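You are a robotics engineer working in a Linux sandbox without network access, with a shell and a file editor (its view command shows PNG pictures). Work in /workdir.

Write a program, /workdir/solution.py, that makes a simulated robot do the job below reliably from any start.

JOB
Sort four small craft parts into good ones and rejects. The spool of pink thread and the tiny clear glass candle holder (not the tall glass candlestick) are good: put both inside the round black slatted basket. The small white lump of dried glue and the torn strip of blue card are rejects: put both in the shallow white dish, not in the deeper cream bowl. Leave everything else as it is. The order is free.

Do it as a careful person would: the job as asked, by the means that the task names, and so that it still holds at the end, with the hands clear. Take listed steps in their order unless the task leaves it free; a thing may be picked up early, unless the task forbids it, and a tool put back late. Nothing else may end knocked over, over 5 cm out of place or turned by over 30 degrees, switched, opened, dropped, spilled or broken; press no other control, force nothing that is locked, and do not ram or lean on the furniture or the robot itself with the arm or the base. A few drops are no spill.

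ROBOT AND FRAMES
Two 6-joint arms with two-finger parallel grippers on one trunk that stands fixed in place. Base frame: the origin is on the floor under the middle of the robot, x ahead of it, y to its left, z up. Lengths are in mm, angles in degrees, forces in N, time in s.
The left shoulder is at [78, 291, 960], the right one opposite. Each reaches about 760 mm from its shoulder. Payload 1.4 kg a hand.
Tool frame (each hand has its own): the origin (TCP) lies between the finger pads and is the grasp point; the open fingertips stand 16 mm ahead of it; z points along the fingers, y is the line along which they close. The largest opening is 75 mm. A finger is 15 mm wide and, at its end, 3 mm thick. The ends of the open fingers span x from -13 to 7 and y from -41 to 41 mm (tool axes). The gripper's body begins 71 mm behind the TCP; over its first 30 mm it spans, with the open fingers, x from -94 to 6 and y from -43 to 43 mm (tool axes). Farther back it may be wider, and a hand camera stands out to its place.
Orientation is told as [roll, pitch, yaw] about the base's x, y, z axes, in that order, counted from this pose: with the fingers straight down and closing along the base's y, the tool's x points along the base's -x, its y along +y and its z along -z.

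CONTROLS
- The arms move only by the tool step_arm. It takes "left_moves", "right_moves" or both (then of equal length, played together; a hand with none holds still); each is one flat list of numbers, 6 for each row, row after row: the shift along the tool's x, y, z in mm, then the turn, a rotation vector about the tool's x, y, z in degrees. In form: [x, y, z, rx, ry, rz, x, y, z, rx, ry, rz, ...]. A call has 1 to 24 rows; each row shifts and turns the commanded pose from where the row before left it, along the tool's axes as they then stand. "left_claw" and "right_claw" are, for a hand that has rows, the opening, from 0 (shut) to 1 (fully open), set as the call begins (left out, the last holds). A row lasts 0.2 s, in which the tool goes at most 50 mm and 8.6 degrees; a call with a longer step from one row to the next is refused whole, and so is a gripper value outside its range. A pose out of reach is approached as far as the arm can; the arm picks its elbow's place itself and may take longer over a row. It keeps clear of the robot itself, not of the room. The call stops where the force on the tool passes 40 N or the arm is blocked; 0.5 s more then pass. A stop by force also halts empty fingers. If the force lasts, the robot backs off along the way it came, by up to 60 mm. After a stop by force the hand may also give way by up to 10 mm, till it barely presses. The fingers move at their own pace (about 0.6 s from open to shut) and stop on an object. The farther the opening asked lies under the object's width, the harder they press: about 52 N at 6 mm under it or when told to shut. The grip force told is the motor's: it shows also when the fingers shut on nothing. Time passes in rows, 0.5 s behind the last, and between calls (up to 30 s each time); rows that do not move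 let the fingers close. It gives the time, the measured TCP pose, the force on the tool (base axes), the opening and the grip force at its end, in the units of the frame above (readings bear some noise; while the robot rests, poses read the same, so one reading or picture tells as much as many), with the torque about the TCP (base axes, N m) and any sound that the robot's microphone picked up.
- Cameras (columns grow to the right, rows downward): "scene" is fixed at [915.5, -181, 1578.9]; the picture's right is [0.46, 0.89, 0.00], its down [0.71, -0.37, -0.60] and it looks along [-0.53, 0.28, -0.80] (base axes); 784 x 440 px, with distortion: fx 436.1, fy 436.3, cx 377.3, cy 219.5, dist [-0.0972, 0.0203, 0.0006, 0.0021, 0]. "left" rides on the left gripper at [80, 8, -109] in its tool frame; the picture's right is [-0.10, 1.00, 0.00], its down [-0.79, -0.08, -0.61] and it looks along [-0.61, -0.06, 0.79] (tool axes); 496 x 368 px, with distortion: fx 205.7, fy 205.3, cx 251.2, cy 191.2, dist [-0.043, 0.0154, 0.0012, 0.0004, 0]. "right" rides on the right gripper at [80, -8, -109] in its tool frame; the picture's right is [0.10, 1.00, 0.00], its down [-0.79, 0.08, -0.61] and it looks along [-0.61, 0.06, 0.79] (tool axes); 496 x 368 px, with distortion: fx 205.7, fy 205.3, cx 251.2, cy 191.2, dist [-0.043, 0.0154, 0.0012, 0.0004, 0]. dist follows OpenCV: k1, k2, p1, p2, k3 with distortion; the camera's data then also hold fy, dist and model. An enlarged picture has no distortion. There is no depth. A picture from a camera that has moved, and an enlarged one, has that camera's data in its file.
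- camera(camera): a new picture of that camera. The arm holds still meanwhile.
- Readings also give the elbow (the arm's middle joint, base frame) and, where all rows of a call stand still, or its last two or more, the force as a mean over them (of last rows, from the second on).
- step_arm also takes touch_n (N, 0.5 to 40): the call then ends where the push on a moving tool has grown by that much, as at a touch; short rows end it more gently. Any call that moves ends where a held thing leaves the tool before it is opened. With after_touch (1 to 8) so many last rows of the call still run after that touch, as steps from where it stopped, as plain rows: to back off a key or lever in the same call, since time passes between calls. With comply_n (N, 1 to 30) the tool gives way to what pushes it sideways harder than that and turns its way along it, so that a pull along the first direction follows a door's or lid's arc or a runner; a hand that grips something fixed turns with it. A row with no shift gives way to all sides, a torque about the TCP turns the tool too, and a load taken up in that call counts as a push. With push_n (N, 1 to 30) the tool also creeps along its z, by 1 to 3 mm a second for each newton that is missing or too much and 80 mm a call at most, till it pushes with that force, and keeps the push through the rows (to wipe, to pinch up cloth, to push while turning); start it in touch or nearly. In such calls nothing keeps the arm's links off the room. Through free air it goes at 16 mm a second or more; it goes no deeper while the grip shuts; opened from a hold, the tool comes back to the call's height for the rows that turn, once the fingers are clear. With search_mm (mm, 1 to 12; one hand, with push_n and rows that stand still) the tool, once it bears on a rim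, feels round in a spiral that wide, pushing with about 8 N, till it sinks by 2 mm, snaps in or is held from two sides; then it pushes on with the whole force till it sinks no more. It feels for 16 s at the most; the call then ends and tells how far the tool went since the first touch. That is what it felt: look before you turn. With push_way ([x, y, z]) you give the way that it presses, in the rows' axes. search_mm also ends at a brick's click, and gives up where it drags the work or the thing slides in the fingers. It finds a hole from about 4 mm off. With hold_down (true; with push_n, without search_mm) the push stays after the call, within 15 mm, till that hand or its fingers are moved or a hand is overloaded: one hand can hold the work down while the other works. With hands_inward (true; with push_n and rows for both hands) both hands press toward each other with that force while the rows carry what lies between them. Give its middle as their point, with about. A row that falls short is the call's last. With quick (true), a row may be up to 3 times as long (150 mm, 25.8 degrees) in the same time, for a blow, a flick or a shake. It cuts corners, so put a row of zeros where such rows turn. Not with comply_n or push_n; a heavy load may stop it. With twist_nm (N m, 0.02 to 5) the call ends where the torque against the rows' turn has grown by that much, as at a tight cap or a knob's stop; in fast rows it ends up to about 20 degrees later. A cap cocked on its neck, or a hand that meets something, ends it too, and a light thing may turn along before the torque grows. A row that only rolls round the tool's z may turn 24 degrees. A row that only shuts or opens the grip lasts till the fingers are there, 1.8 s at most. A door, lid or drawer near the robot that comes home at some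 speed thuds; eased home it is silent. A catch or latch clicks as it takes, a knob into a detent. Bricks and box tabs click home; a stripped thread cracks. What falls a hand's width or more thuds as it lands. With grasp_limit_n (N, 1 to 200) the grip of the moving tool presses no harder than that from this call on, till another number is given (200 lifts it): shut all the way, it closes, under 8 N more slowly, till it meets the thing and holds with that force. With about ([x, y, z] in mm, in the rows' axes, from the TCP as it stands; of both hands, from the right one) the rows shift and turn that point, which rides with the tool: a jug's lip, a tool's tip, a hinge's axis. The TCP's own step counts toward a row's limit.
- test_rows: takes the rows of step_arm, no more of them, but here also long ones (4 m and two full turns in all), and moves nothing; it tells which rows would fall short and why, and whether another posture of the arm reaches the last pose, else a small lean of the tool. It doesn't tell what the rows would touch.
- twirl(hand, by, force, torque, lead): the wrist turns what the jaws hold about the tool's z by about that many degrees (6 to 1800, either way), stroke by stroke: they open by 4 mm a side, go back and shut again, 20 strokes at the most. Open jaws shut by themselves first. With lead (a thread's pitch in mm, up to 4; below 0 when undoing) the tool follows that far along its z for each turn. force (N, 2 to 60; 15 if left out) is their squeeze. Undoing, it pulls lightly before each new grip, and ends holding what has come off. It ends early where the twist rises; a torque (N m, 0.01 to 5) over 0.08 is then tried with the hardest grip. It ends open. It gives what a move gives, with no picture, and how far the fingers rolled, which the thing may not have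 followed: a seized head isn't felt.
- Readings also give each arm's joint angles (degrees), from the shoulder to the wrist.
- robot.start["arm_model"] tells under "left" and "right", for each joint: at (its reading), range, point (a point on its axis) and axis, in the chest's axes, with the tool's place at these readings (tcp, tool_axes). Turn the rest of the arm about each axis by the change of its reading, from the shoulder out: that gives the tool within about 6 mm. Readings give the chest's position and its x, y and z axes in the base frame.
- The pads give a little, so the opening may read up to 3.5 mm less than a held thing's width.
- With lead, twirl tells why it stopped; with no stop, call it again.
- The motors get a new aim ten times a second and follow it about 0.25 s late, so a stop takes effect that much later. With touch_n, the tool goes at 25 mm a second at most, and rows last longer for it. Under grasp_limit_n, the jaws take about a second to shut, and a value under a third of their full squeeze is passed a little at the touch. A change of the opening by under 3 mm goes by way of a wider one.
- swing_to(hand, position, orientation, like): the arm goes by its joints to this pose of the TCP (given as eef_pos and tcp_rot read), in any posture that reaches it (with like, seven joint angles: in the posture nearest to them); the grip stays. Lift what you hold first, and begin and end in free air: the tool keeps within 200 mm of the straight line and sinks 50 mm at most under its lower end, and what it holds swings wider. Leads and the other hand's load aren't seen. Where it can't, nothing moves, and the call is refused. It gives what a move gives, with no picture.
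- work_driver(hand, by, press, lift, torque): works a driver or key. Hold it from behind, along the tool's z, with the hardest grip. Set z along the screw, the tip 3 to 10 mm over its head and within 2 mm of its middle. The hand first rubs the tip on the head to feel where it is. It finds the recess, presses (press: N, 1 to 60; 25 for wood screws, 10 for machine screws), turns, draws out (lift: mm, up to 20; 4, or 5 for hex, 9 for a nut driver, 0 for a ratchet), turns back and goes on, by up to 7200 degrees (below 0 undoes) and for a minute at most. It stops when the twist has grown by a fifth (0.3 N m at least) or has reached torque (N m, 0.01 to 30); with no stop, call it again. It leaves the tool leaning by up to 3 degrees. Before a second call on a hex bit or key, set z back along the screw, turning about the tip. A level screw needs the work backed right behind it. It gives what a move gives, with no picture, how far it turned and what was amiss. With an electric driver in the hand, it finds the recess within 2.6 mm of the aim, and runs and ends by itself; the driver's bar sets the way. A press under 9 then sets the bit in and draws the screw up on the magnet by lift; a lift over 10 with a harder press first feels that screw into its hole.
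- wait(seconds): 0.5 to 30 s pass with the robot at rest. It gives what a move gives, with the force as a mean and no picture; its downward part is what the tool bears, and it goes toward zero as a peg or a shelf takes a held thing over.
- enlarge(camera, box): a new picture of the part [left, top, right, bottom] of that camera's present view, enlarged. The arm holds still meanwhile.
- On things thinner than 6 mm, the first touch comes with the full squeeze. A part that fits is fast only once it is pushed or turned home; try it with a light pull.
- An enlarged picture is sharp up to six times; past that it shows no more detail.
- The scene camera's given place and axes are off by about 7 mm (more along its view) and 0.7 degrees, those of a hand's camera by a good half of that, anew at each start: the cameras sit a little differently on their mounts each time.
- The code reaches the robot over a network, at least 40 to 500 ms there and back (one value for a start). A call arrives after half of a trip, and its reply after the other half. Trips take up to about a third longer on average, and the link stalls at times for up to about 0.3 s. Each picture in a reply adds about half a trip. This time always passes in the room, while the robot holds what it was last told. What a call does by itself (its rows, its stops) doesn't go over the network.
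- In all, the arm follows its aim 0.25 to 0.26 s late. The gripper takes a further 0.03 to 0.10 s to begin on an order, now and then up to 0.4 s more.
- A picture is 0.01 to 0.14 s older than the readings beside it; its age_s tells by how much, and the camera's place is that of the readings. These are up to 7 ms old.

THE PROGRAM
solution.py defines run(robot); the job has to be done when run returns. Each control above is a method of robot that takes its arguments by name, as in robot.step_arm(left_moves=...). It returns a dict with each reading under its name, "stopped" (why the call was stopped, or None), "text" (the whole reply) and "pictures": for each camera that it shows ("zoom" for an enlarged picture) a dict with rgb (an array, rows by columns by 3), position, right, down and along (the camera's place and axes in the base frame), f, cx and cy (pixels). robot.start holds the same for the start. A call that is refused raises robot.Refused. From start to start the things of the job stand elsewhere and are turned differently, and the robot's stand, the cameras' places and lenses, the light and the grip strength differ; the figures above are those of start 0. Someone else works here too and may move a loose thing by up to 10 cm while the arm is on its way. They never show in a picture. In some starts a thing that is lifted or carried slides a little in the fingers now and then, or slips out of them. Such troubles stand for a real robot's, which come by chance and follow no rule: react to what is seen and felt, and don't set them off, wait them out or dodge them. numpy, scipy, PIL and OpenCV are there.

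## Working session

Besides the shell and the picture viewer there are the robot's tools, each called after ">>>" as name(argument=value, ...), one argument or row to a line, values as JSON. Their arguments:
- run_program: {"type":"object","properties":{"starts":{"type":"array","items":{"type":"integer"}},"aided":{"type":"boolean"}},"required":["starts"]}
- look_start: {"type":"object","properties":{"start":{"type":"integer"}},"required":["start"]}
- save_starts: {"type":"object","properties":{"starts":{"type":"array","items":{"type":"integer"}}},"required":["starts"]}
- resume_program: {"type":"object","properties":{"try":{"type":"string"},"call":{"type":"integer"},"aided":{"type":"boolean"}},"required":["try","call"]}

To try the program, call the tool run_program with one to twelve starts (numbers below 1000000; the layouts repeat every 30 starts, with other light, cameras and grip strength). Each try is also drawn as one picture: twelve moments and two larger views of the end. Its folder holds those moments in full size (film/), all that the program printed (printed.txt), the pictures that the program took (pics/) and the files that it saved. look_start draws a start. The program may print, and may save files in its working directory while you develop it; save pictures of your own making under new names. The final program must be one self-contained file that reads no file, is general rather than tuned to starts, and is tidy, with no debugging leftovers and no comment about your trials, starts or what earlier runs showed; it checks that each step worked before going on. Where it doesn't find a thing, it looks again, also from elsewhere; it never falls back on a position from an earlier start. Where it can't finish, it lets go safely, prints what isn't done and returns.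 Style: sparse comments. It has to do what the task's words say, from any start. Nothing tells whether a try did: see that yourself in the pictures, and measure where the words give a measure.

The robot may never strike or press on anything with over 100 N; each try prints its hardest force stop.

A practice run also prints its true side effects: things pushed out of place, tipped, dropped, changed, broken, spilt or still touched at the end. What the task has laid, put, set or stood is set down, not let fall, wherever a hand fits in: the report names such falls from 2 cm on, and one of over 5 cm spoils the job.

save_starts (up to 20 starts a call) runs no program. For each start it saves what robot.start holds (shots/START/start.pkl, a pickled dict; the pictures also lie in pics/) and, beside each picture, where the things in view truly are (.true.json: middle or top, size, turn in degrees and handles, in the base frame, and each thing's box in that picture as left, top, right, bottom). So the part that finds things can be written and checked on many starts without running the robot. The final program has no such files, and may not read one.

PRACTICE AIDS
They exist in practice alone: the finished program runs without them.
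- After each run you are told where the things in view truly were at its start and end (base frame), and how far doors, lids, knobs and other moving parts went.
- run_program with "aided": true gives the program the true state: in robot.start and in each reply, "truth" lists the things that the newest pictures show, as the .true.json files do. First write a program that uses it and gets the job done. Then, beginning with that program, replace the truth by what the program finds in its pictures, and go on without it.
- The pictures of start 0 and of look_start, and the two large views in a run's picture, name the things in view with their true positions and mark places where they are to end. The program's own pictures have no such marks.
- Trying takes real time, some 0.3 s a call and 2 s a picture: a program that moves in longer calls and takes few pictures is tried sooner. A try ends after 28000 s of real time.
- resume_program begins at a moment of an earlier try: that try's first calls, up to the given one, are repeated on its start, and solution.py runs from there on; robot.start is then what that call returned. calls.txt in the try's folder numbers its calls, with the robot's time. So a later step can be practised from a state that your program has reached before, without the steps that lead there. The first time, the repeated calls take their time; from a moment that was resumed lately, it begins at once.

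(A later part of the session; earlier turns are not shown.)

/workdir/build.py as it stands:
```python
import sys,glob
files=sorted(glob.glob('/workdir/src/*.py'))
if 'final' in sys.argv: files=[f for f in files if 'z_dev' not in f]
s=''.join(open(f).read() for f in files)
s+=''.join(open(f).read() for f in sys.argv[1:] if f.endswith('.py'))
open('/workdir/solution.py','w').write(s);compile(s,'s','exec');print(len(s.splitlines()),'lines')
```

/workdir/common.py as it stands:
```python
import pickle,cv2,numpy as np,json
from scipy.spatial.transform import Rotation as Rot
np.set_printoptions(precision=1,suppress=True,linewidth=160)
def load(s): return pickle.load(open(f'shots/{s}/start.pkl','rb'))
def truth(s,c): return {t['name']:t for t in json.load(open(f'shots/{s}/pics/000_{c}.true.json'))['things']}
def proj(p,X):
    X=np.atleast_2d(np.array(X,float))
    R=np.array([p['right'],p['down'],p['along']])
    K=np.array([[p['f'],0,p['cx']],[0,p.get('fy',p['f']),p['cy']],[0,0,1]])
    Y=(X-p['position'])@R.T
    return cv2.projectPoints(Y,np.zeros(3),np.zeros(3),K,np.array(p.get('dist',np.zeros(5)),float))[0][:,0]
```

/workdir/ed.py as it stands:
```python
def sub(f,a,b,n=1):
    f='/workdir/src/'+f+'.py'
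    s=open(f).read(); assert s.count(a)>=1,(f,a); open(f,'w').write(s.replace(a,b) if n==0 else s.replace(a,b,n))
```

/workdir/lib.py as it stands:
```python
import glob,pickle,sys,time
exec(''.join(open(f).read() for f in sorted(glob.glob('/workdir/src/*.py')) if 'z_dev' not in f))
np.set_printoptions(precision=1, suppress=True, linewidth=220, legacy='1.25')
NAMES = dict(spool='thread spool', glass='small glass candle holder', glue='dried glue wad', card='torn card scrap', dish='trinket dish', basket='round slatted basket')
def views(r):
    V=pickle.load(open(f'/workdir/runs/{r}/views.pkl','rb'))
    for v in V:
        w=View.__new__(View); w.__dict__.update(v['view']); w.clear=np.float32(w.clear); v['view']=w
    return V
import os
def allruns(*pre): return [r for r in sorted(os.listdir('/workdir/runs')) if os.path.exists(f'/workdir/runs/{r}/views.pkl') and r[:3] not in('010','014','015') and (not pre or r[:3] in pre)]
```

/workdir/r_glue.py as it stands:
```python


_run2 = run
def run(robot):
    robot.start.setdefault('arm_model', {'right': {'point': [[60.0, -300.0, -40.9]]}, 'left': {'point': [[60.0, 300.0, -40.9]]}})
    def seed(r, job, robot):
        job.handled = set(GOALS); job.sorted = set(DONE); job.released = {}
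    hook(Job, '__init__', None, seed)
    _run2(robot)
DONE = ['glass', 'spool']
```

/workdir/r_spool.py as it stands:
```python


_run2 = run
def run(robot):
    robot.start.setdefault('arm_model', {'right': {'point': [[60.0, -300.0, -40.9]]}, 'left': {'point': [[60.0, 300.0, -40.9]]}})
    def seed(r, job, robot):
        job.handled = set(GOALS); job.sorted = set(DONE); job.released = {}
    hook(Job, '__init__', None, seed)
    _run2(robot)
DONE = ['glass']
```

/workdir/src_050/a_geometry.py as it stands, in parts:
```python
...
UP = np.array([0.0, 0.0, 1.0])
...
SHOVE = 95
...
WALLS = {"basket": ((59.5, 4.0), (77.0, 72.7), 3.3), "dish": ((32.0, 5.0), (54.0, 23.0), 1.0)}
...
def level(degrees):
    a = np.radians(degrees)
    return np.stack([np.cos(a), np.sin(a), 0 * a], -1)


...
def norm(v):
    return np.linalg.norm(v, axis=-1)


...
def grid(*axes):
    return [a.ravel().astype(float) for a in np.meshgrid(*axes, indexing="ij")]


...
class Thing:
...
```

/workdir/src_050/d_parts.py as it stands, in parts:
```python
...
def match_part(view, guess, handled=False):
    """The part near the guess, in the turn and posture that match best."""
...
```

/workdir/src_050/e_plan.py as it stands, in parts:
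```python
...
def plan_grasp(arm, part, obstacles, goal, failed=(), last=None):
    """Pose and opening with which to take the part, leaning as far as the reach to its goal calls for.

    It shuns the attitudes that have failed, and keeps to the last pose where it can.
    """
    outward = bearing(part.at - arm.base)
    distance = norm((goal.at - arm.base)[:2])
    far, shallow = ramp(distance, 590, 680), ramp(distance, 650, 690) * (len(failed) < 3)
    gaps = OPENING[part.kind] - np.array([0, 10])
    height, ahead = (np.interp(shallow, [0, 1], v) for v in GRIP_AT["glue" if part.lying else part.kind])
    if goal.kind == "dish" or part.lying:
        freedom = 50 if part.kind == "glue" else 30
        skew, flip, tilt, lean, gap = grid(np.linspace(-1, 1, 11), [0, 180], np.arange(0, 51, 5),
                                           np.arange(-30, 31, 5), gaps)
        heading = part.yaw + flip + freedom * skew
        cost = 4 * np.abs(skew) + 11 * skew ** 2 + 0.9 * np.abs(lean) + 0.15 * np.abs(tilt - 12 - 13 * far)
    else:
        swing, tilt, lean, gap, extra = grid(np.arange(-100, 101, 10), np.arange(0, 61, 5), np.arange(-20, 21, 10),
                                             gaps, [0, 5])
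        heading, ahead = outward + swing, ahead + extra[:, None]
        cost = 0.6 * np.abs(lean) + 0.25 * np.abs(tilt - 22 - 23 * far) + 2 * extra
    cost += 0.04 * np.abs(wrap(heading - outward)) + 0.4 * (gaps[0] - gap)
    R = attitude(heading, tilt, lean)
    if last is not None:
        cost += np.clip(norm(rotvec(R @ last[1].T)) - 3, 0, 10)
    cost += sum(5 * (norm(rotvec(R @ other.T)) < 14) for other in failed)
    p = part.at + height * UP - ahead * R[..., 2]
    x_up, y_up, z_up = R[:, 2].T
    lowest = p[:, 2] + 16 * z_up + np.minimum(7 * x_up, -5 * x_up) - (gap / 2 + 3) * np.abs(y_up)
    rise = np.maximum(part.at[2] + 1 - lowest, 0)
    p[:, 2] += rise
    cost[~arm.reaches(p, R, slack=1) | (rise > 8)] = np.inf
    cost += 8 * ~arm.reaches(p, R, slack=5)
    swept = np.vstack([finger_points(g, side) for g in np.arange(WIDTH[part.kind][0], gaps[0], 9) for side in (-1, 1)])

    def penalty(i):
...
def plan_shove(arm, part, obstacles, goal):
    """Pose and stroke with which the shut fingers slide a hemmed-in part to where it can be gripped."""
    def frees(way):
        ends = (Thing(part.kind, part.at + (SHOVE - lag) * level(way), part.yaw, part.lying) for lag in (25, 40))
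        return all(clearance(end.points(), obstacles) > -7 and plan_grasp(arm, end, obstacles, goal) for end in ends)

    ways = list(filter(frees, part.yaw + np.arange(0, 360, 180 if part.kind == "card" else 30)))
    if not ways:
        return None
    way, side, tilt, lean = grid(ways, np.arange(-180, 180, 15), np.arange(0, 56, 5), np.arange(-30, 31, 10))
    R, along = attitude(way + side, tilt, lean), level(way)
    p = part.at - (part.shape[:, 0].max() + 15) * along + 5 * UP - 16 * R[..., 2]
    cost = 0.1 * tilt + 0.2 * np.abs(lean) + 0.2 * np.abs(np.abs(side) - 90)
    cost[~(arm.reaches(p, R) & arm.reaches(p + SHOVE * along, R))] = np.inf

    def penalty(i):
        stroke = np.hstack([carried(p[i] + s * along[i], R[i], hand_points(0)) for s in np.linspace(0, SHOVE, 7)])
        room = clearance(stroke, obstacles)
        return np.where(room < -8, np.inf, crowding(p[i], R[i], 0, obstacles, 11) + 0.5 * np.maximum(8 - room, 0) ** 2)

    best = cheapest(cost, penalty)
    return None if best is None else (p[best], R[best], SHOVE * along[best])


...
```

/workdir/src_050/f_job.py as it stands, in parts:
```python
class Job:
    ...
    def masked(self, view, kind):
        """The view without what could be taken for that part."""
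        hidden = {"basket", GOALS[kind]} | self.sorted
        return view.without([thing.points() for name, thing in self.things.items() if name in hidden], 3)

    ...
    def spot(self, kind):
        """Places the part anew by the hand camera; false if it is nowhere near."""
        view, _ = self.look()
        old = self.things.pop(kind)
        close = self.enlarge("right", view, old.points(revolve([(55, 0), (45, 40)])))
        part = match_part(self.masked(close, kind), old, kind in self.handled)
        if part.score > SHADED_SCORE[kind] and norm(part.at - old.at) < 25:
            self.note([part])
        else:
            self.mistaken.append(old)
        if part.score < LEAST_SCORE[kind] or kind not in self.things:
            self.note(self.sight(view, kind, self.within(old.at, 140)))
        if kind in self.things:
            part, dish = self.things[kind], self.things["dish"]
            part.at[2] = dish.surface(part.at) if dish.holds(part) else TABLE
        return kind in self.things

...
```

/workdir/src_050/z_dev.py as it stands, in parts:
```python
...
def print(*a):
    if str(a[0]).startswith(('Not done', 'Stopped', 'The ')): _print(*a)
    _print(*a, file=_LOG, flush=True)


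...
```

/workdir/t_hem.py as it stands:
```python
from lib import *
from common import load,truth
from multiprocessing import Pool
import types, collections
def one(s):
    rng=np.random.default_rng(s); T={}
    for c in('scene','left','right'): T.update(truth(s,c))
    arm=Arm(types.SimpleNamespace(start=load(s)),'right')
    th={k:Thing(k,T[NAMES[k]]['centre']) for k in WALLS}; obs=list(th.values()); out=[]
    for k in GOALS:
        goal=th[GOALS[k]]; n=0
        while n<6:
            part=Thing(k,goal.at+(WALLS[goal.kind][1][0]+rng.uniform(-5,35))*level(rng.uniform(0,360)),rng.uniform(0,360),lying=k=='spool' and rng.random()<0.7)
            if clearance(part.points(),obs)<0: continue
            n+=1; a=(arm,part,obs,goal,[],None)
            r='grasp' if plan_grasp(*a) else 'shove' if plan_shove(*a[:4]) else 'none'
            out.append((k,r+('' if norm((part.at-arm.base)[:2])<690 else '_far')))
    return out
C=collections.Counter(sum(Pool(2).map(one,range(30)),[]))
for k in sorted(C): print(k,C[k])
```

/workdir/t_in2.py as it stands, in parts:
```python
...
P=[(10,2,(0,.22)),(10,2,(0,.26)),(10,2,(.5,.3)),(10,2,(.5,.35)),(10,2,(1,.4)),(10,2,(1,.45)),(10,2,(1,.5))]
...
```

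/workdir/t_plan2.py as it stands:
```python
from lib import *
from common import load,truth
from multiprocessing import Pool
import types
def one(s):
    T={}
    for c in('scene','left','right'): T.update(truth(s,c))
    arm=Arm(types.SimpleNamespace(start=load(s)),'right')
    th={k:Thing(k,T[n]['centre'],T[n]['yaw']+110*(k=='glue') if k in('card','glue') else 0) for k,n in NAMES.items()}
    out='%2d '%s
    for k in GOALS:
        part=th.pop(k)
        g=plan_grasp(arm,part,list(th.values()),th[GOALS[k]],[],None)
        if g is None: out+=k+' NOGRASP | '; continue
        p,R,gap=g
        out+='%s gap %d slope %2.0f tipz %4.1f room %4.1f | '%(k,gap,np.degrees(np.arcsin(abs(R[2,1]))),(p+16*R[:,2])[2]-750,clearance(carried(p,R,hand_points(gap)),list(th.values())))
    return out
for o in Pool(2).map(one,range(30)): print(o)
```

```bash
cd /workdir && python3 t_plan2.py > plan_old.txt && python3 - <<'E'
from ed import sub
sub('f_job','''        part = match_part(self.masked(close, kind), old, kind in self.handled)
''','''        part = match_part(close if kind == "spool" else self.masked(close, kind), old, kind in self.handled)
''')
sub('e_plan','''    It shuns the attitudes that have failed, and keeps to the last pose where it can.
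''','''    It shuns the attitudes that have failed, and keeps to the last pose where it can. A card that is hemmed in or
    leans on a rim is taken near its free end.
''')
sub('e_plan','''        freedom = 50 if part.kind == "glue" else 30
        skew, flip, tilt, lean, gap = grid(np.linspace(-1, 1, 11), [0, 180], np.arange(0, 51, 5),
                                           np.arange(-30, 31, 5), gaps)
        heading = part.yaw + flip + freedom * skew
        cost = 4 * np.abs(skew) + 11 * skew ** 2 + 0.9 * np.abs(lean) + 0.15 * np.abs(tilt - 12 - 13 * far)
''','''        freedom, ends = 50 if part.kind == "glue" else 30, [0, -23, 23] if part.kind == "card" else [0]
        skew, flip, tilt, lean, gap, end = grid(np.linspace(-1, 1, 11), [0, 180], np.arange(0, 51, 5),
                                                np.arange(-30, 31, 5), gaps, ends)
        heading, at = part.yaw + flip + freedom * skew, part.at + end[:, None] * level(part.yaw)
        cost = 4 * np.abs(skew) + 11 * skew ** 2 + 0.9 * np.abs(lean) + 0.15 * np.abs(tilt - 12 - 13 * far)
        cost += np.abs(end)
''')
sub('e_plan','''        heading, ahead = outward + swing, ahead + extra[:, None]
''','''        heading, ahead, at = outward + swing, ahead + extra[:, None], part.at
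''')
sub('e_plan','''    p = part.at + height * UP - ahead * R[..., 2]
''','''    p = at + height * UP - ahead * R[..., 2]
''')
sub('e_plan','''    def frees(way):
        ends = (Thing(part.kind, part.at + (SHOVE - lag) * level(way), part.yaw, part.lying) for lag in (25, 40))
        return all(''','''    behind = part.shape[:, 0].max() + 15

    def frees(way):
        track = part.at + np.arange(-behind, SHOVE, 5)[:, None] * level(way)
        if any(norm(track - o.at).min() < WALLS[o.kind][1][0] - 9 for o in obstacles if o.kind in WALLS):
            return False
        ends = (Thing(part.kind, part.at + (SHOVE - lag) * level(way), part.yaw, part.lying) for lag in (25, 40))
        return all(''')
sub('e_plan','''    p = part.at - (part.shape[:, 0].max() + 15) * along + 5 * UP - 16 * R[..., 2]
''','''    p = part.at - behind * along + 5 * UP - 16 * R[..., 2]
''')
E
python3 t_plan2.py > plan_new.txt; diff plan_old.txt plan_new.txt; time python3 t_hem.py
```

```text
('card', 'grasp') 116
('card', 'none') 19
('card', 'none_far') 33
('card', 'shove') 12
('glass', 'grasp') 70
('glass', 'grasp_far') 4
('glass', 'none') 21
('glass', 'none_far') 81
('glass', 'shove') 4
('glue', 'grasp') 98
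('glue', 'none') 17
('glue', 'none_far') 32
('glue', 'shove') 33
('spool', 'grasp') 48
('spool', 'grasp_far') 2
('spool', 'none') 27
('spool', 'none_far') 81
('spool', 'shove') 22
real	1m37.918s
user	2m55.869s
sys	0m8.479s
```

```bash
cd /workdir && python3 build.py r_glue.py
```

```text
1468 lines
```

>>> resume_program(
  try="050_start4022",
  call=101,
  aided=true,
)

```text
start 4022: the program ran to its end; ended at 334 s after 92 calls; force stops 0; side effects: none; picture: runs/053_start4022/film.png
truly, at the start (base frame, mm): thread spool middle [620.0, 25.0, 771.0], turned -1.0 degrees; round slatted basket middle [737.0, -133.0, 788.0], turned -36.0 degrees; small glass candle holder middle [562.0, -70.0, 764.0], turned 128.0 degrees; dried glue wad middle [374.0, 104.0, 756.0], turned 69.0 degrees; trinket dish middle [512.0, 52.0, 762.0], turned -44.0 degrees; torn card scrap middle [440.0, -98.0, 759.0], turned -23.0 degrees; ring light middle [585.0, 251.0, 955.0], turned -45.0 degrees; ring light key middle [564.0, 238.0, 772.0], slid to -0.0 (shut 0.0, open 2.0)
truly, at the end (base frame, mm): thread spool middle [720.0, -139.0, 775.0], turned -14.0 degrees; round slatted basket middle [735.0, -134.0, 788.0], turned -35.0 degrees; small glass candle holder middle [754.0, -122.0, 768.0], turned 110.0 degrees; dried glue wad middle [526.0, 38.0, 767.0], turned 171.0 degrees; trinket dish middle [512.0, 52.0, 762.0], turned -44.0 degrees; torn card scrap middle [510.0, 54.0, 769.0], turned 34.0 degrees; glue dish middle [211.0, 684.0, 763.0], turned -26.0 degrees; glued vase middle [325.0, 578.0, 802.0], turned -45.0 degrees; silver glitter jar lid middle [204.0, 799.0, 866.0], turned -45.0 degrees; flat glue brush middle [57.0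, 774.0, 756.0], turned -53.0 degrees; shallow plastic tub middle [344.0, 598.0, 777.0], turned -28.0 degrees; silver glitter jar middle [204.0, 799.0, 811.0], turned -45.0 degrees; glue bottle lid middle [131.0, 858.0, 861.0], turned 105.0 degrees; plastic offcut middle [129.0, 815.0, 751.0], turned -38.0 degrees; glue bottle middle [131.0, 858.0, 807.0], turned 105.0 degrees; tall glass candlestick middle [296.0, 825.0, 852.0], turned -35.0 degrees
truly, parts that move: ring light key slides from 0 (shut) to 2 (open) mm: -0 at the start, -0 to -0 on the way, -0 at the end
```

>>> resume_program(
  try="052_start4022",
  call=99,
  aided=true,
)

```text
start 4022: the program ran to its end; ended at 337 s after 94 calls; force stops 0; side effects: none; picture: runs/054_start4022/film.png
truly, at the start (base frame, mm): thread spool middle [620.0, 25.0, 771.0], turned -1.0 degrees; round slatted basket middle [737.0, -133.0, 788.0], turned -36.0 degrees; small glass candle holder middle [562.0, -70.0, 764.0], turned 128.0 degrees; dried glue wad middle [374.0, 104.0, 756.0], turned 69.0 degrees; trinket dish middle [512.0, 52.0, 762.0], turned -44.0 degrees; torn card scrap middle [440.0, -98.0, 759.0], turned -23.0 degrees; ring light middle [585.0, 251.0, 955.0], turned -45.0 degrees; ring light key middle [564.0, 238.0, 772.0], slid to -0.0 (shut 0.0, open 2.0)
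truly, at the end (base frame, mm): thread spool middle [720.0, -139.0, 775.0], turned -14.0 degrees; round slatted basket middle [735.0, -134.0, 788.0], turned -35.0 degrees; small glass candle holder middle [754.0, -122.0, 768.0], turned 110.0 degrees; dried glue wad middle [527.0, 42.0, 767.0], turned 180.0 degrees; trinket dish middle [511.0, 52.0, 762.0], turned -43.0 degrees; torn card scrap middle [506.0, 55.0, 770.0], turned 43.0 degrees; glue dish middle [211.0, 684.0, 763.0], turned -26.0 degrees; glued vase middle [325.0, 578.0, 802.0], turned -45.0 degrees; silver glitter jar lid middle [204.0, 799.0, 866.0], turned -45.0 degrees; flat glue brush middle [57.0, 774.0, 756.0], turned -53.0 degrees; shallow plastic tub middle [344.0, 598.0, 777.0], turned -28.0 degrees; silver glitter jar middle [204.0, 799.0, 811.0], turned -45.0 degrees; glue bottle lid middle [131.0, 858.0, 861.0], turned 105.0 degrees; plastic offcut middle [129.0, 815.0, 751.0], turned -38.0 degrees; glue bottle middle [131.0, 858.0, 807.0], turned 105.0 degrees; tall glass candlestick middle [296.0, 825.0, 852.0], turned -35.0 degrees
truly, parts that move: ring light key slides from 0 (shut) to 2 (open) mm: -0 at the start, -0 to -0 on the way, -0 at the end
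```

```bash
cd /workdir && python3 brief.py 053 054; for r in 053 054; do grep -v sight runs/${r}_start4022/dev.txt | sed '/PICK glue/,$d' | cut -c1-200; done; python3 build.py r_spool.py
```

```text
053_start4022 
   CARD s0.43(5,-2) s0.59(-3,10) s0.46(-1,12) L-0.2 g17.7 f6 f5 mv:card(13,1,-21)#46 
   GLUE s0.77(0,0) s0.48(0,2) L3.3 g35.4 f11 f10 nudge#78 nudge#79 mv:wad(-1,7,-6)#80 nudge#80 mv:card(-3,4,-2)#80
054_start4022 ! follow #13 hand ['basket 1.44 at [ 742. -135.] yaw 0 err [-2.3 -3. ]', 'dish 1.03 at [524.  57.] yaw 0 err [2.3 3. ]'] over 
   CARD s0.53(8,1) s0.63(0,13) s0.57(2,18) L1.6 mv:card(4,-6,-1)#31 g16.8 f7 f7 nudge#42 mv:card(8,14,-21)#45 
   GLUE s0.85(-1,3) s0.52(-1,3) L5.3 g34.8 f5 f6 nudge#80 nudge#81 mv:wad(-1,7,-6)#82 nudge#82
SURVEY ['glass', 'spool', 'card', 'glue']
OVER [576.8 -68.3 750. ]
  look #9 ['basket', 'dish'] twist [-2.6 -0.7  2.8] shift [-0.2  1.6  1.4] mounts 1
SURVEY ['card']
PICK card 200.4 card 0.62 at [505. -14.] yaw 116 err [-12.2   1.5] eyaw 29
  plan tilt -1 yaw -9 roll -98 gap 42 r 529 skew -5
  look #17 ['basket', 'dish'] twist [-2.1 -0.4  3.3] shift [-0.5  0.8  2.4] mounts 2
  spot card 0.43 at [524. -18.] yaw 72 err [ 5.9 -2.4] eyaw -15 (close 0.43)
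  plan tilt 20 yaw 40 roll 60 gap 42 r 542 skew 18
  look #21 ['dish'] twist [-2.8 -2.   2.8] shift [ 1.3  0.7 -1.8] mounts 3
  spot card 0.59 at [514.  -6.] yaw 92 err [-3.2 10. ] eyaw 5 (close 0.59)
  plan tilt 23 yaw 39 roll 55 gap 42 r 541 skew -5
  look #25 ['dish'] twist [-2.2 -2.2  2.8] shift [ 1.2 -1.  -2.3] mounts 3
  spot card 0.46 at [516.  -3.] yaw 90 err [-1.2 12.3] eyaw 3 (close 0.46)
  plan tilt 20 yaw 41 roll 60 gap 42 r 544 skew 0
  landed  #32 tips -0.2 cmd [ -4.5   0.1 -13.1] F [ 1.4 -0.8  4.6] gap 42.0 0.3 obj(tool) [-19.3  -1.1   5.5] z 776.0 tilt 33
  down    #33 tips -0.3 cmd [ -4.9  -1.  -13. ] F [-3.8 -2.2  4.2] gap 23.2 0.8 obj(tool) [-18.6  -0.9   4.8] z 776.0 tilt 33
  shut    #34 tips -0.3 cmd [ -5.5  -1.  -13. ] F [-2.2 -1.1  3.2] gap 17.7 2.8 obj(tool) [-19.3  -1.3   4.1] z 777.0 tilt 33
  picked  #37 tips 40.4 cmd [3.5 2.3 9.7] F [ 0.5  0.3 -1.9] gap 17.7 2.9 obj(tool) [-20.4   0.2   6.8] z 817.0 tilt 34
  fall 6 [ 2.4  9.3  0.8 -1.4  0. ]
  look #39 ['basket', 'dish'] twist [-3.5 -1.8  1.9] shift [-0.2 -2.  -1.1] mounts 3
  fall 5 [ 2.8  7.4 -0.3 -0.2  0. ]
    steer #41 miss [0.7 0.4 5.3] z 64 cmd [-3.8  0.  -8.6] F [0.5 0.9 2.3] room 40.6
    steer #42 miss [-0.1 -0.3 -0.5] z 44 cmd [-3.7  0.4 -8.1] F [1.  0.1 3. ] room 20.1
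    steer #44 miss [-0.5  0.3 -0.3] z 29 cmd [-3.2  0.1 -7.7] F [-2.2 -2.2  2. ] room 8.1
  lowered #45 tips 12.4 cmd [-3.2  0.1 -7.7] F [-2.2 -2.2  2. ] gap 17.7 3.0 obj(tool) [-18.9  -1.1   4.1] z 790.0 tilt 33
  settled #45 tips 12.4 cmd [-3.2  0.1 -7.7] F [-2.2 -2.2  2. ] gap 17.7 3.0 obj(tool) [-18.9  -1.1   4.1] z 790.0 tilt 33
  MOVED torn card scrap [499.0, 51.0, 790.0] [512.0, 52.0, 769.0] call 46
  inside card card 0.80 at [517.  49.] yaw 30 err [-1.7 -0. ] eyaw -4
SURVEY ['glass', 'spool', 'card', 'glue']
SURVEY []
OVER [518.6  21.2 750. ]
! follow #13 hand ['basket 1.44 at [ 742. -135.] yaw 0 err [-2.3 -3. ]', 'dish 1.03 at [524.  57.] yaw 0 err [2.3 3. ]']
  look #13 ['basket'] twist [-2.2 -1.8  1.1] shift [-10.6   2.2   2. ] mounts 0
OVER [578.5 -63.8 750. ]
  look #15 ['basket', 'dish'] twist [-2.4 -1.1  1.4] shift [-14.1   2.8   6.2] mounts 0
PICK card 204.4 card 0.89 at [487.  -9.] yaw 108 err [-16.1   3. ] eyaw 30
  plan tilt 0 yaw -9 roll -84 gap 42 r 516 skew 18
  look #17 ['basket', 'dish'] twist [-1.1 -1.5  2.3] shift [-4.8  9.7  6.9] mounts 0
  spot card 0.53 at [511. -11.] yaw 60 err [8.7 1.9] eyaw -18 (close 0.53)
  plan tilt 30 yaw 34 roll 43 gap 42 r 535 skew 18
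  look #21 ['dish'] twist [-3.  -2.2  1.6] shift [-4.2 -5.1 -0.2] mounts 0
  spot card 0.63 at [502.   2.] yaw 82 err [ 0.4 13.8] eyaw 4 (close 0.63)
  plan tilt 31 yaw 33 roll 41 gap 42 r 535 skew -6
  look #25 ['dish'] twist [-3.2 -2.5  1.3] shift [-3.4 -8.8 -0.2] mounts 0
  spot card 0.57 at [504.   7.] yaw 80 err [ 2.4 18.4] eyaw 2 (close 0.57)
  plan tilt 33 yaw 32 roll 39 gap 42 r 540 skew -6
  landed  #30 tips 1.6 cmd [ -4.1   2.3 -15.2] F [-5.5 -4.   3.4] gap 42.3 0.1 obj(tool) [-13.8  -0.5   3.7] z 775.0 tilt 30
  MOVED torn card scrap [493.0, -14.0, 775.0] [497.0, -20.0, 774.0] call 31
  down    #31 tips 1.5 cmd [ -6.8   0.9 -15. ] F [-3.5 -2.1  2.1] gap 23.5 0.1 obj(tool) [-8.4 -3.8 -0.4] z 774.0 tilt 26
  shut    #32 tips 1.4 cmd [ -6.7   0.8 -14.9] F [-3.3 -1.8  3.1] gap 16.8 2.5 obj(tool) [-8.  -5.5 -2.4] z 775.0 tilt 30
  picked  #35 tips 47.8 cmd [-0.3  1.5  3. ] F [-0.6  1.1 -2. ] gap 16.8 2.2 obj(tool) [-9.5 -3.6  0.2] z 821.0 tilt 29
  fall 7 [-0.3 11.8 -1.7 -1.   0. ]
  look #37 ['basket', 'dish'] twist [-3.4 -1.8  0.4] shift [-8.8 -3.9 -0.7] mounts 0
  fall 7 [-0.8 11.9  1.6 -0.7  0. ]
    steer #39 miss [3.3 4.6 4.9] z 67 cmd [ -4.6  -1.3 -12.7] F [-1.2  0.   1.7] room 42.1
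    steer #40 miss [ 0.4 -0.  -0. ] z 47 cmd [ -5.   -1.2 -12.6] F [1.5 1.3 1.3] room 21.0
  NUDGE trinket dish [-1.  0.  0.] yaw 1.0 tilt 0 call 42
    steer #42 miss [ 2.3 -0.1  2.4] z 32 cmd [ -7.2  -1.1 -15. ] F [-1.6  0.2  1.7] room 12.8
    steer #43 miss [1.5 0.4 0.1] z 32 cmd [ -8.7  -1.5 -15.1] F [-0.9 -0.9  2.7] room 10.5
  lowered #44 tips 16.1 cmd [ -8.7  -1.5 -15.1] F [-0.9 -0.9  2.7] gap 15.4 2.7 obj(tool) [-10.7  -8.6  -1. ] z 791.0 tilt 31
  settled #44 tips 16.1 cmd [ -8.7  -1.5 -15.1] F [-0.9 -0.9  2.7] gap 15.4 2.7 obj(tool) [-10.7  -8.6  -1. ] z 791.0 tilt 31
  MOVED torn card scrap [498.0, 41.0, 791.0] [506.0, 55.0, 770.0] call 45
  inside card card 0.92 at [511.  54.] yaw 36 err [-3.2  1.7] eyaw -7
1468 lines
```

>>> resume_program(
  try="050_start4028",
  call=56,
  aided=true,
)

```text
start 4028: the program ran to its end; ended at 294 s after 112 calls; force stops 0; side effects: none; picture: runs/055_start4028/film.png
truly, at the start (base frame, mm): thread spool middle [583.0, -173.0, 771.0], turned -31.0 degrees; round slatted basket middle [762.0, -179.0, 788.0], turned 132.0 degrees; small glass candle holder middle [438.0, -46.0, 764.0], turned 10.0 degrees; dried glue wad middle [319.0, 77.0, 756.0], turned -89.0 degrees; trinket dish middle [593.0, 58.0, 762.0], turned 112.0 degrees; torn card scrap middle [547.0, -101.0, 759.0], turned -137.0 degrees; ring light middle [585.0, 251.0, 955.0], turned -45.0 degrees; ring light key middle [563.0, 239.0, 772.0], slid to -0.0 (shut 0.0, open 2.0); eraser middle [624.0, -231.0, 756.0], turned -45.0 degrees
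truly, at the end (base frame, mm): thread spool middle [767.0, -160.0, 768.0], turned -66.0 degrees; round slatted basket middle [757.0, -179.0, 788.0], turned 132.0 degrees; small glass candle holder middle [792.0, -184.0, 768.0], turned -5.0 degrees; dried glue wad middle [576.0, 66.0, 764.0], turned -66.0 degrees; trinket dish middle [593.0, 58.0, 762.0], turned 112.0 degrees; torn card scrap middle [600.0, 53.0, 771.0], turned -139.0 degrees; glue dish middle [211.0, 684.0, 763.0], turned -26.0 degrees; glued vase middle [325.0, 578.0, 802.0], turned -45.0 degrees; silver glitter jar lid middle [203.0, 799.0, 866.0], turned -45.0 degrees; shallow plastic tub middle [344.0, 598.0, 777.0], turned -28.0 degrees; flat glue brush middle [57.0, 774.0, 756.0], turned -53.0 degrees; silver glitter jar middle [203.0, 799.0, 811.0], turned -45.0 degrees; glue bottle lid middle [130.0, 858.0, 861.0], turned 105.0 degrees; plastic offcut middle [129.0, 815.0, 751.0], turned -38.0 degrees; glue bottle middle [130.0, 858.0, 807.0], turned 105.0 degrees; tall glass candlestick middle [296.0, 825.0, 852.0], turned -35.0 degrees
truly, parts that move: ring light key slides from 0 (shut) to 2 (open) mm: -0 at the start, -0 to -0 on the way, -0 at the end
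```

```bash
cd /workdir && python3 brief.py 055; grep -v sight runs/055_start4028/dev.txt | sed '/PICK card/,$d' | cut -c1-200
```

```text
055_start4028 
   SPOOL s0.90(1,0) s0.88(2,1) g26.7 f22 f21 mv:spool(30,15,-19)#34 nudge#34 nudge#35 
   CARD s0.83(0,0) s0.81(0,0) L-0.4 g16.8 f14 f14 mv:card(-4,5,-8)#68 
   GLUE s1.02(-2,1) s0.84(-4,3) L0.8 g36.4 f21 f20 mv:wad(4,5,-20)#100
SURVEY ['glass', 'spool', 'card', 'glue']
OVER [627.5 -73.8 750. ]
  look #9 ['basket', 'dish'] twist [-1.  -1.5 -0.1] shift [5.6 0.7 2.6] mounts 0
PICK spool 127.6 spool 0.73 at [ 670. -131.] yaw 0 err [2.2 1.2]
  plan tilt 39 yaw -23 roll -26 gap 54 r 632 skew -14
  look #11 ['basket'] twist [-0.3 -1.9 -0.2] shift [-1.4  3.3  3.6] mounts 1
  spot spool 0.90 at [ 670. -132.] yaw 0 err [1.5 0.8] (close 0.90)
  plan tilt 39 yaw -23 roll -26 gap 54 r 632 skew -14
  look #15 ['basket'] twist [ 0.2 -2.1 -0.3] shift [-1.   3.1  3.9] mounts 1
  spot spool 0.88 at [ 671. -131.] yaw 0 err [2.9 1.2] (close 0.88)
  plan tilt 39 yaw -23 roll -26 gap 54 r 634 skew -14
  down    #19 tips 27.7 cmd [-1.5  1.6 -7.3] F [1.3 1.1 3.2] gap 53.8 0.1 obj(tool) [16.2 -2.  16.3] z 771.0 tilt 0
  shut    #20 tips 24.4 cmd [-1.9  2.7 -4.1] F [-5.9 -2.2  1. ] gap 26.7 15.0 obj(tool) [13.4 -2.8 13.2] z 772.0 tilt 0
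  picked  #22 tips 61.5 cmd [ 1.4  5.9 12.6] F [ 6.1  2.1 -0.9] gap 26.7 14.8 obj(tool) [14.  -4.2 14.6] z 808.0 tilt 1
  fall 22 [-18.   12.3   0.3   7.8  21. ]
  look #24 ['basket'] twist [-0.4 -1.5 -0.2] shift [-0.3  3.4  4.2] mounts 1
  fall 21 [-20.   11.8   0.3   6.4  20.5]
    steer #26 miss [ 1.9 -0.5  0.4] z 141 cmd [ 1.7  3.  -2.3] F [-13.9  -2.8  -0.1] room 68.7
    steer #27 miss [-0.2 -0.1  1.4] z 121 cmd [ 1.8  3.1 -3.7] F [-14.   -2.9  -0.4] room 53.0
    steer #29 miss [-0.4 -0.2  0.3] z 93 cmd [ 2.2  3.3 -4. ] F [-7.9 -0.7  1.5] room 29.4
    steer #30 miss [ 1.3 -0.5 -2.3] z 80 cmd [ 0.9  3.8 -1.7] F [ 9.4  2.8 -1.4] room 18.0
    steer #31 miss [-1.5  0.  -3.1] z 68 cmd [2.3 3.8 1.4] F [ 3.2 -0.1 -0.6] room 6.3
  lowered #32 tips 49.4 cmd [2.3 3.8 1.4] F [ 3.2 -0.1 -0.6] gap 26.7 15.0 obj(tool) [16.1 -1.5 11.5] z 795.0 tilt 8
  settled #33 tips 40.8 cmd [ 0.9  3.5 -7.9] F [-6.8 -1.5  1.9] gap 26.7 14.9 obj(tool) [15.4 -1.9 11.3] z 787.0 tilt 9
  MOVED thread spool [737.0, -176.0, 787.0] [767.0, -161.0, 768.0] call 34
  NUDGE round slatted basket [-3.  2.  0.] yaw -3.0 tilt 0 call 34
  NUDGE round slatted basket [-1.  0.  0.] yaw 1.0 tilt 0 call 35
  inside spool spool 0.78 at [ 772. -149.] yaw 24 lying err [-1.3  1. ]
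```

```bash
cd /workdir && python3 - <<'E'
import glob,collections
C=collections.Counter();P=collections.Counter();L=collections.defaultdict(list)
for f in sorted(glob.glob('runs/0[2-5]*/dev.txt')):
    r=f.split('/')[1]
    if int(r[:3])<24: continue
    k=None
    for l in open(f):
        if l.startswith('PICK'): k=l.split()[1]
        if l.strip().startswith('picked'): P[k]+=1
        if 'left the tool' in l and k: C[k]+=1; L[k].append(r)
print(P,C)
for k in L: print(k,L[k])
E
```

```text
Counter({'card': 88, 'glue': 79, 'spool': 71, 'glass': 69}) Counter({'card': 34, 'glue': 5, 'glass': 3})
card ['024_start204', '024_start223', '024_start223', '024_start250', '024_start250', '024_start250', '024_start250', '027_start250', '028_start303', '028_start312', '029_start301', '029_start311', '029_start328', '029_start328', '034_start421', '034_start421', '034_start422', '034_start424', '034_start424', '034_start426', '034_start443', '035_start421', '035_start437', '035_start437', '041_start474', '041_start475', '041_start475', '041_start477', '041_start477', '041_start477', '041_start477', '041_start477', '047_start3021', '052_start4022']
glue ['024_start204', '029_start302', '047_start3023', '047_start3023', '047_start3023']
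glass ['028_start320', '029_start302', '035_start432']
```

```bash
cd /workdir && python3 brief.py 034 035 041 047 | python3 -c "
import sys,re
name=None
for l in sys.stdin:
    if not l.startswith(' '): name=l.split()[0]
    elif l.strip().startswith('CARD'):
        t=[w for w in l.split() if not re.match(r's\d|f\d|nudge|survey|over',w)]
        print(name[:3]+name[9:],' '.join(t[1:])[:150])
"
```

```text
034420 L1.1 g17.0
034421 L-0.4 g17.0 STOP#104left !heldup#104 gap9.0 !notlowered STOP#105left !putback#105 gap0.3 Not done: the glue is not in the dish.
034422 mv:card(-38,62,0)#79 mv:card(-10,16,0)#80 mv:card(-5,7,0)#81 L2.2 STOP#97topped in row 3 (right hand): the force on the tool passed its limit at 40 N 
034422 L1.0 g17.2 mv:card(-8,6,-8)#154
034423 L0.8 g17.1 mv:card(3,8,-8)#105
034424 L3.3 g16.5 STOP#95left !putback#96 gap0.0 ! not inside card none
034424 L2.0 g17.1 STOP#134left !heldup#134 gap15.7 !notlowered mv:card(6,-6,-15)#147
034425 L-0.4 mv:card(1,-5,0)#87 g17.0
034426 L-0.3 !eased#93 gap23.8 L0.0 g17.6 STOP#98left !putback#99 gap0.0
034427 L1.1 g17.2
034428 L2.4 L2.3 g16.7 mv:card(-2,5,-7)#102
034429 L0.4 L-0.5 g17.2
034442 L0.1 g15.9 mv:card(7,7,-6)#102
034443 L-7.7 L-7.0 mv:card(7,3,0)#128 STOP#130left !failed#134 gap74.5 ! not inside card none
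034443 L-4.2 L-4.3 g17.2 mv:card(-2,0,-6)#181
035421 L-0.8 STOP#96topped in row 12 (right hand): the force on the tool passed its limit at 40 !failed#100 gap74.9 ! not inside card none
035421 L3.1 g17.3 STOP#132left !heldup#132 gap15.0 !notlowered mv:card(5,-10,-6)#143
035430 L2.4 g17.4 mv:card(-2,5,-12)#98
035431 L2.0 g17.3 mv:card(0,5,-8)#95
035432 L0.6 g17.2 mv:card(-6,7,-10)#134
035433 L1.6 g17.6 mv:card(3,6,-5)#98
035434 L0.8 g17.4 mv:card(3,-5,-3)#102
035435 L1.2 !eased#87 gap23.1 L1.4 g17.7 mv:card(1,-2,-10)#103
035436 L0.8 !eased#111 gap22.7 L1.3 mv:card(-2,-4,0)#114 g17.3 mv:card(-7,6,-8)#127
035437 L0.2 STOP#108left !failed#112 gap74.5 ! not inside card none
035437 L0.8 g16.6 STOP#136left !putback#137 gap0.0 ! not inside card none
035437 L1.5 g16.8 mv:card(-1,2,-5)#173
035438 L1.9 mv:card(4,1,0)#134 g17.6 mv:card(0,-2,-5)#146
035439 mv:card(80,-23,0)#79 ! lost none (close 0.21) !failed#84 gap75.0 ! not inside card none
035439 L-0.8 g17.1 mv:card(-4,4,-4)#119
035440 L0.1 !eased#90 gap23.0 L-0.1 g16.3 mv:card(1,-3,-6)#107
041458 L1.2 g16.8 mv:card(-2,5,-8)#101
041461 L0.6 g17.1
041466 L0.1 !eased#83 gap23.5 L0.2 g16.8 mv:card(-7,6,-4)#98
041469 L-10.9 L-10.8 L-10.9 g15.0
041472 L0.1 g17.4
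041474 L1.6 g15.3 STOP#90left !putback#91 gap0.0 ! not inside card none
041474 L0.9 g16.8 mv:card(-1,4,-9)#127
041475 L2.3 mv:card(6,3,0)#107 STOP#107left !failed#110 gap74.5 ! not inside card none
041475 L0.8 STOP#132left !failed#136 gap75.0 ! not inside card none
041475 L1.2 g16.3 mv:card(-4,4,-4)#170
041477 L-4.7 L-5.0 g17.4 STOP#101left !putback#102 gap0.0 ! not inside card none
041477 L1.0 mv:card(1,4,2)#130 mv:dish(-2,5,-3)#131 mv:card(4,-1,-3)#131 L3.7 mv:card(1,4,3)#137 mv:dish(-17,-11,3)#138 mv:dish(2,-3,-5)#140 !failed#142 gap7
041477 ! lost none (close 0.40) !failed#161 gap75.1 ! not inside card none
041477 ! lost none (close 0.32) !failed#223 gap74.8 ! not inside card none
041477 L0.0 !eased#256 gap22.9 L4.6 mv:dish(-3,1,3)#259 STOP#259left g13.6 mv:wad(-7,-8,-1)#261 mv:dish(-6,-9,-1)#261 STOP#261left !putback#262 gap0.0 ! not 
041477 ! lost none (close 0.39) !failed#288 gap74.5 ! not inside card none
041477 mv:card(1,-4,0)#318 L2.0 mv:wad(7,1,0)#322 mv:dish(6,2,1)#322 mv:wad(-17,-12,7)#323 mv:dish(-16,-12,10)#323 g10.7 mv:wad(33,22,9)#325 mv:dish(24,27,17
041477 L-1.1 L-0.4 L-0.5 mv:card(4,16,-36)#375 !failed#377 gap75.1 ! not inside card none
041477 L-0.2 mv:card(2,5,3)#405 mv:card(-1,-5,-2)#407 L3.4 mv:card(2,4,2)#409 mv:wad(-9,-12,1)#410 mv:dish(-11,-15,6)#410 mv:wad(-2,-6,-4)#412 mv:dish(-3,-6,
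041478 L-2.0 g16.8 mv:card(-2,2,-7)#102
041479 L1.8 g16.6 mv:card(-1,0,-6)#101
0473021 L-0.2 g17.4 STOP#91left !putback#92 gap0.0 ! not inside card none
0473021 L1.2 g17.7 mv:card(5,3,-7)#130
0473023 L-7.9 L-7.7 mv:card(6,2,0)#107 g17.4 mv:card(-2,-4,-6)#119
```

```bash
cd /workdir && for r in 034_start426 034_start421; do sed -n '/PICK card/,/PICK glue/p' runs/$r/dev.txt | grep -v -e sight -e spot -e plan | cut -c1-190 | tail -12; done; sed "s/DONE = .*/DONE = ['glass','spool','card']/" r_glue.py > r_last.py; python3 build.py r_last.py
```

```text
  look #83 ['dish'] twist [-1.8  1.8 -1.4] shift [-0.2 -5.8 -1.4] mounts 3
  landed  #88 tips -0.3 cmd [ -4.2  -2.3 -13.5] F [-1.8 -1.2  6.3] gap 42.0 0.2 obj(tool) [-2.1 -0.6  8.2] z 759.0 tilt 0
  ! eased #93 tips 0.4 cmd [-3.7 -1.6 -3.7] F [1.6 1.9 1.9] gap 23.8 0.1 obj(tool) [-2.1  0.3  8.9] z 759.0 tilt 0
  landed  #94 tips 0.0 cmd [-3.7 -1.6 -7.3] F [2.5 2.  4.2] gap 23.8 0.7 obj(tool) [-2.1  0.3  8.5] z 759.0 tilt 0
  down    #94 tips 0.0 cmd [-3.7 -1.6 -7.3] F [2.5 2.  4.2] gap 23.8 0.7 obj(tool) [-2.1  0.3  8.5] z 759.0 tilt 0
  shut    #95 tips 0.1 cmd [-3.4 -1.7 -7.4] F [ 0.2 -0.4  2.8] gap 17.6 2.6 obj(tool) [-2.9 -0.6  8.8] z 759.0 tilt 2
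  picked  #97 tips 43.1 cmd [1.3 3.  6.9] F [-0.1 -0.4 -3. ] gap 17.6 2.9 obj(tool) [-3.  -0.8  8.9] z 802.0 tilt 3
  fall 9 [ -1.2 -11.1 -12.3   4.3   0. ]
  STOP call 98 stopped in row 13 (right hand): the held thing left the tool; the commanded pose is now the measured one
  ! putback #99 tips 63.4 cmd [ 0.   1.2 -0.2] F [ 1.   1.1 -1.5] gap 0.0 29.8 obj(tool) [ 6.1 15.2 62.1] z 770.0 tilt 122
  inside card card 0.86 at [454.  67.] yaw 170 err [-0.4  4.9] eyaw -12
PICK glue 243.3 glue 1.14 at [266.  77.] yaw 63 err [-3.   0.8] eyaw 0
  look #167 ['basket', 'dish'] twist [-2.5  2.5 -2.6] shift [ 1.5 -8.8 -6.5] mounts 14
OVER [ 600.7 -155.3  750. ]
  look #169 ['basket', 'dish'] twist [-0.8  3.2 -1.8] shift [ 0.7 -4.2 -4.2] mounts 15
OVER [ 744.5 -154.7  750. ]
  look #171 ['basket', 'dish'] twist [-0.8  5.  -0.9] shift [ -2.7  -0.9 -10.4] mounts 16
OVER [657.4  44.8 750. ]
  look #173 ['basket', 'dish'] twist [-1.5  3.5 -1.6] shift [ -1.3  -9.  -10.2] mounts 17
  inside spool spool 0.87 at [661. -99.] yaw 0 err [0.3 1.7]
  inside glass glass 1.00 at [717. -82.] yaw 0 err [ 3.6 -3. ]
  inside card card 0.79 at [567.  16.] yaw 36 err [ 1.8 -4.2] eyaw -2
Not done: the glue is not in the dish.
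end cpu 87
1468 lines
```

>>> resume_program(
  try="034_start426",
  call=106,
  aided=true,
)

```text
start 426: the program ran to its end; ended at 449 s after 86 calls; force stops 0; side effects: none; picture: runs/056_start426/film.png
truly, at the start (base frame, mm): thread spool middle [525.0, -106.0, 771.0], turned -164.0 degrees; round slatted basket middle [624.0, -34.0, 788.0], turned -45.0 degrees; small glass candle holder middle [445.0, -115.0, 764.0], turned -129.0 degrees; dried glue wad middle [279.0, 65.0, 756.0], turned -47.0 degrees; trinket dish middle [480.0, 66.0, 762.0], turned 129.0 degrees; torn card scrap middle [383.0, -44.0, 759.0], turned -26.0 degrees; ring light middle [479.0, 286.0, 955.0], turned -45.0 degrees; ring light key middle [457.0, 274.0, 772.0], slid to -0.0 (shut 0.0, open 2.0); wide glue brush middle [589.0, 139.0, 756.0], turned -41.0 degrees; eraser middle [518.0, -196.0, 756.0], turned -45.0 degrees
truly, at the end (base frame, mm): thread spool middle [609.0, -46.0, 775.0], turned -152.0 degrees; round slatted basket middle [624.0, -34.0, 788.0], turned -45.0 degrees; small glass candle holder middle [633.0, -14.0, 768.0], turned -128.0 degrees; dried glue wad middle [486.0, 67.0, 764.0], turned -27.0 degrees; trinket dish middle [482.0, 62.0, 762.0], turned 126.0 degrees; torn card scrap middle [465.0, 38.0, 772.0], turned 1.0 degrees; glued vase middle [219.0, 613.0, 802.0], turned -45.0 degrees; shallow plastic tub middle [238.0, 633.0, 777.0], turned -28.0 degrees; glue dish middle [105.0, 719.0, 763.0], turned -26.0 degrees; silver glitter jar lid middle [98.0, 834.0, 866.0], turned -45.0 degrees; silver glitter jar middle [98.0, 834.0, 811.0], turned -45.0 degrees; flat glue brush middle [-49.0, 810.0,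 756.0], turned -53.0 degrees; glue bottle lid middle [25.0, 894.0, 861.0], turned 105.0 degrees; tall glass candlestick middle [190.0, 861.0, 852.0], turned -35.0 degrees; plastic offcut middle [23.0, 851.0, 751.0], turned -38.0 degrees; glue bottle middle [25.0, 894.0, 807.0], turned 105.0 degrees
truly, parts that move: ring light key slides from 0 (shut) to 2 (open) mm: -0 at the start, -0 to -0 on the way, -0 at the end; tripod clamp jaw slides from -2 (shut) to 20 (open) mm: -0.3 at the start, -0.3 to -0.3 on the way, -0.3 at the end
```

```bash
cd /workdir && python3 build.py r_glue.py; sed -n 100,108p runs/041_start477/calls.txt | tr '\n' ';'; python3 brief.py 044 045 | cut -c1-600; ls runs | grep -E '^04[2-9]_' | tr '\n' ' '
```

```text
1468 lines
100 174.3 s step_arm;101 178.3 s step_arm;102 179.1 s step_arm;103 180.6 s step_arm;104 182.7 s step_arm;105 184.3 s step_arm;106 188.6 s step_arm;107 194.0 s step_arm;108 195.6 s step_arm;044_start477 
   CARD ! no grasp plan card 0.92 at [584. -10.] yaw 2 err [-0.8  0.2] eyaw 0 ! shove plan (array([-49.5,  -1.7,   5. ]), array([ 43.3,   8.5, -20.6])) s0.91(-2,2) ! no grasp plan card 0.91 at [582.  -7.] yaw 2 err [-2.5  2.3] eyaw 0 ! no grasp plan card 1.00 at [642.  -5.] yaw 2 err [57.5  4.4] eyaw 0 ! shove plan (array([49.5,  1.7,  5. ]), array([ 45.9,   0.5, -13.5])) s0.43(6,2) ! no grasp plan card 0.43 at [591.  -7.] yaw 0 err [6.4 2.8] eyaw -2 ! shove plan (array([49.5, -0. ,  5. ]), array([43. , 14.9, 15.5])) s0.57(-1,1) ! no grasp plan card 0.57 at [584.  -8.] yaw 2 err [-1.1  1.6] ey
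   CARD ! no grasp plan card 0.92 at [584. -10.] yaw 2 err [-0.7  0.6] eyaw 0 ! no grasp plan card 1.00 at [644.  -7.] yaw 2 err [59.3  2.7] eyaw 0 ! shove plan (array([49.5,  1.7,  5. ]), array([ 45.9,   0.7, -13.3])) ! lost none (close 0.92) !failed#59 gap74.8 ! not inside card none survey over 
   CARD ! no grasp plan card 0.78 at [583.  -9.] yaw 2 err [-1.8  1.5] eyaw 0 ! no grasp plan card 1.00 at [643.  -7.] yaw 2 err [58.1  3.6] eyaw 0 ! shove plan (array([49.5,  1.7,  5. ]), array([44.9,  4.1,  4.1])) s0.62(5,0) ! no grasp plan card 0.62 at [590.  -9.] yaw 2 err [5.2 0.9] eyaw 0 ! shove plan (array([49.5,  1.7,  5. ]), array([44.8,  4.4,  4.4])) s0.86(0,0) ! no grasp plan card 0.86 at [585. -11.] yaw 2 err [-0.2 -0.7] eyaw 0 ! shove plan (array([-49.5,  -1.7,   5. ]), array([36.3, 34.5, 64.9])) s0.81(-1,-1) ! no grasp plan card 0.81 at [583. -12.] yaw 2 err [-1.6 -1.4] eyaw 0 ! 
   GLUE s1.14(-1,1) s1.14(-1,1) L-2.5 g36.5 f4 f4 nudge#129 nudge#130 mv:wad(2,2,-10)#132 nudge#133 survey 
   CARD s0.92(-1,0) s0.84(-2,0) L-0.2 nudge#164 mv:wad(-2,14,0)#165 mv:dish(-2,30,0)#165 g0.6 f8 ! follow #168 hand ['basket 1.46 at [723. -77.] yaw 0 err [ 0.5 -0.7]', 'dish 0.50 at [588.  87.] yaw 0 err [-0.5  0.7]'] f8 f8 mv:card(2,-2,-4)#182 ! not inside glue none survey
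045_start477 
   CARD ! no grasp plan card 0.92 at [584. -10.] yaw 2 err [-0.9  0.2] eyaw 0 over s0.90(0,3) ! shove plan (array([-94.9,  -3.3,   0. ]), array([49.5,  1.7,  5. ]), array([ 45.9,   0.5, -13.5])) L0.1 nudge#26 mv:card(-47,2,0)#26 ! shoved #29 tips 44.1 cmd [4.  0.4 9.5] F [-0.3  0.4 -2.7] gap 75.1 0.0 obj(tool) [46.  -3.4 43.1] z 754.0 tilt 117 !failed#29 gap75.1 ! not inside card none survey 
   CARD s0.92(-2,2) s0.83(-3,1) L-0.8 mv:dish(1,0,5)#57 mv:dish(-4,-1,5)#58 nudge#59 L0.8 mv:dish(6,4,-10)#60 mv:dish(2,14,0)#61 mv:card(0,3,4)#61 mv:card(-2,3,-4)#62 !failed#64 gap75.1 ! not inside card none survey 
   CARD s0.88(-1,2) s0.81(-4,0) L0.6 g0.0 f7 f6 nudge#99 mv:dish(1,1,4)#100 nudge#101 mv:dish(-1,0,-4)#102 mv:card(-6,1,-1)#102 
   GLUE s1.12(-1,-1) s1.15(-2,-2) L-2.0 g36.8 f4 f4 nudge#136 !heldup#136 gap36.8 !notlowered f9 f10 mv:wad(2,8,-8)#150
042_start477 043_start477 044_start477 045_start477 046_start3018 046_start3019 046_start3020 046_start3021 046_start3022 046_start3023 046_start3024 046_start3025 046_start3026 046_start3027 046_start3028 046_start3029 047_start3021 047_start3023 048_start3021 049_start3021 
```

>>> resume_program(
  try="041_start477",
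  call=107,
  aided=true,
)

```text
start 477: the program ran to its end; ended at 417 s after 127 calls; force stops 0; side effects: none; picture: runs/057_start477/film.png
truly, at the start (base frame, mm): thread spool middle [649.0, -148.0, 771.0], turned 67.0 degrees; round slatted basket middle [730.0, -69.0, 788.0], turned -45.0 degrees; small glass candle holder middle [440.0, -96.0, 764.0], turned 57.0 degrees; dried glue wad middle [408.0, 5.0, 756.0], turned -69.0 degrees; trinket dish middle [590.0, 60.0, 762.0], turned 32.0 degrees; torn card scrap middle [506.0, -123.0, 759.0], turned -42.0 degrees; ring light middle [585.0, 251.0, 955.0], turned -45.0 degrees; eraser middle [624.0, -231.0, 756.0], turned -45.0 degrees; ring light key middle [563.0, 239.0, 772.0], slid to -0.0 (shut 0.0, open 2.0)
truly, at the end (base frame, mm): thread spool middle [743.0, -72.0, 775.0], turned 52.0 degrees; round slatted basket middle [726.0, -67.0, 788.0], turned -47.0 degrees; small glass candle holder middle [703.0, -71.0, 768.0], turned 61.0 degrees; dried glue wad middle [607.0, 66.0, 764.0], turned -129.0 degrees; trinket dish middle [592.0, 64.0, 762.0], turned 31.0 degrees; torn card scrap middle [581.0, 81.0, 770.0], turned 35.0 degrees; glue dish middle [211.0, 684.0, 763.0], turned -26.0 degrees; glued vase middle [325.0, 578.0, 802.0], turned -45.0 degrees; silver glitter jar lid middle [203.0, 799.0, 866.0], turned -45.0 degrees; flat glue brush middle [57.0, 774.0, 756.0], turned -53.0 degrees; shallow plastic tub middle [344.0, 598.0, 777.0], turned -28.0 degrees; silver glitter jar middle [203.0, 799.0, 811.0], turned -45.0 degrees; glue bottle lid middle [130.0, 858.0, 861.0], turned 105.0 degrees; plastic offcut middle [129.0, 815.0, 751.0], turned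 -38.0 degrees; glue bottle middle [130.0, 858.0, 807.0], turned 105.0 degrees; tall glass candlestick middle [296.0, 825.0, 852.0], turned -35.0 degrees
truly, parts that move: ring light key slides from 0 (shut) to 2 (open) mm: -0 at the start, -0 to -0 on the way, -0 at the end
```

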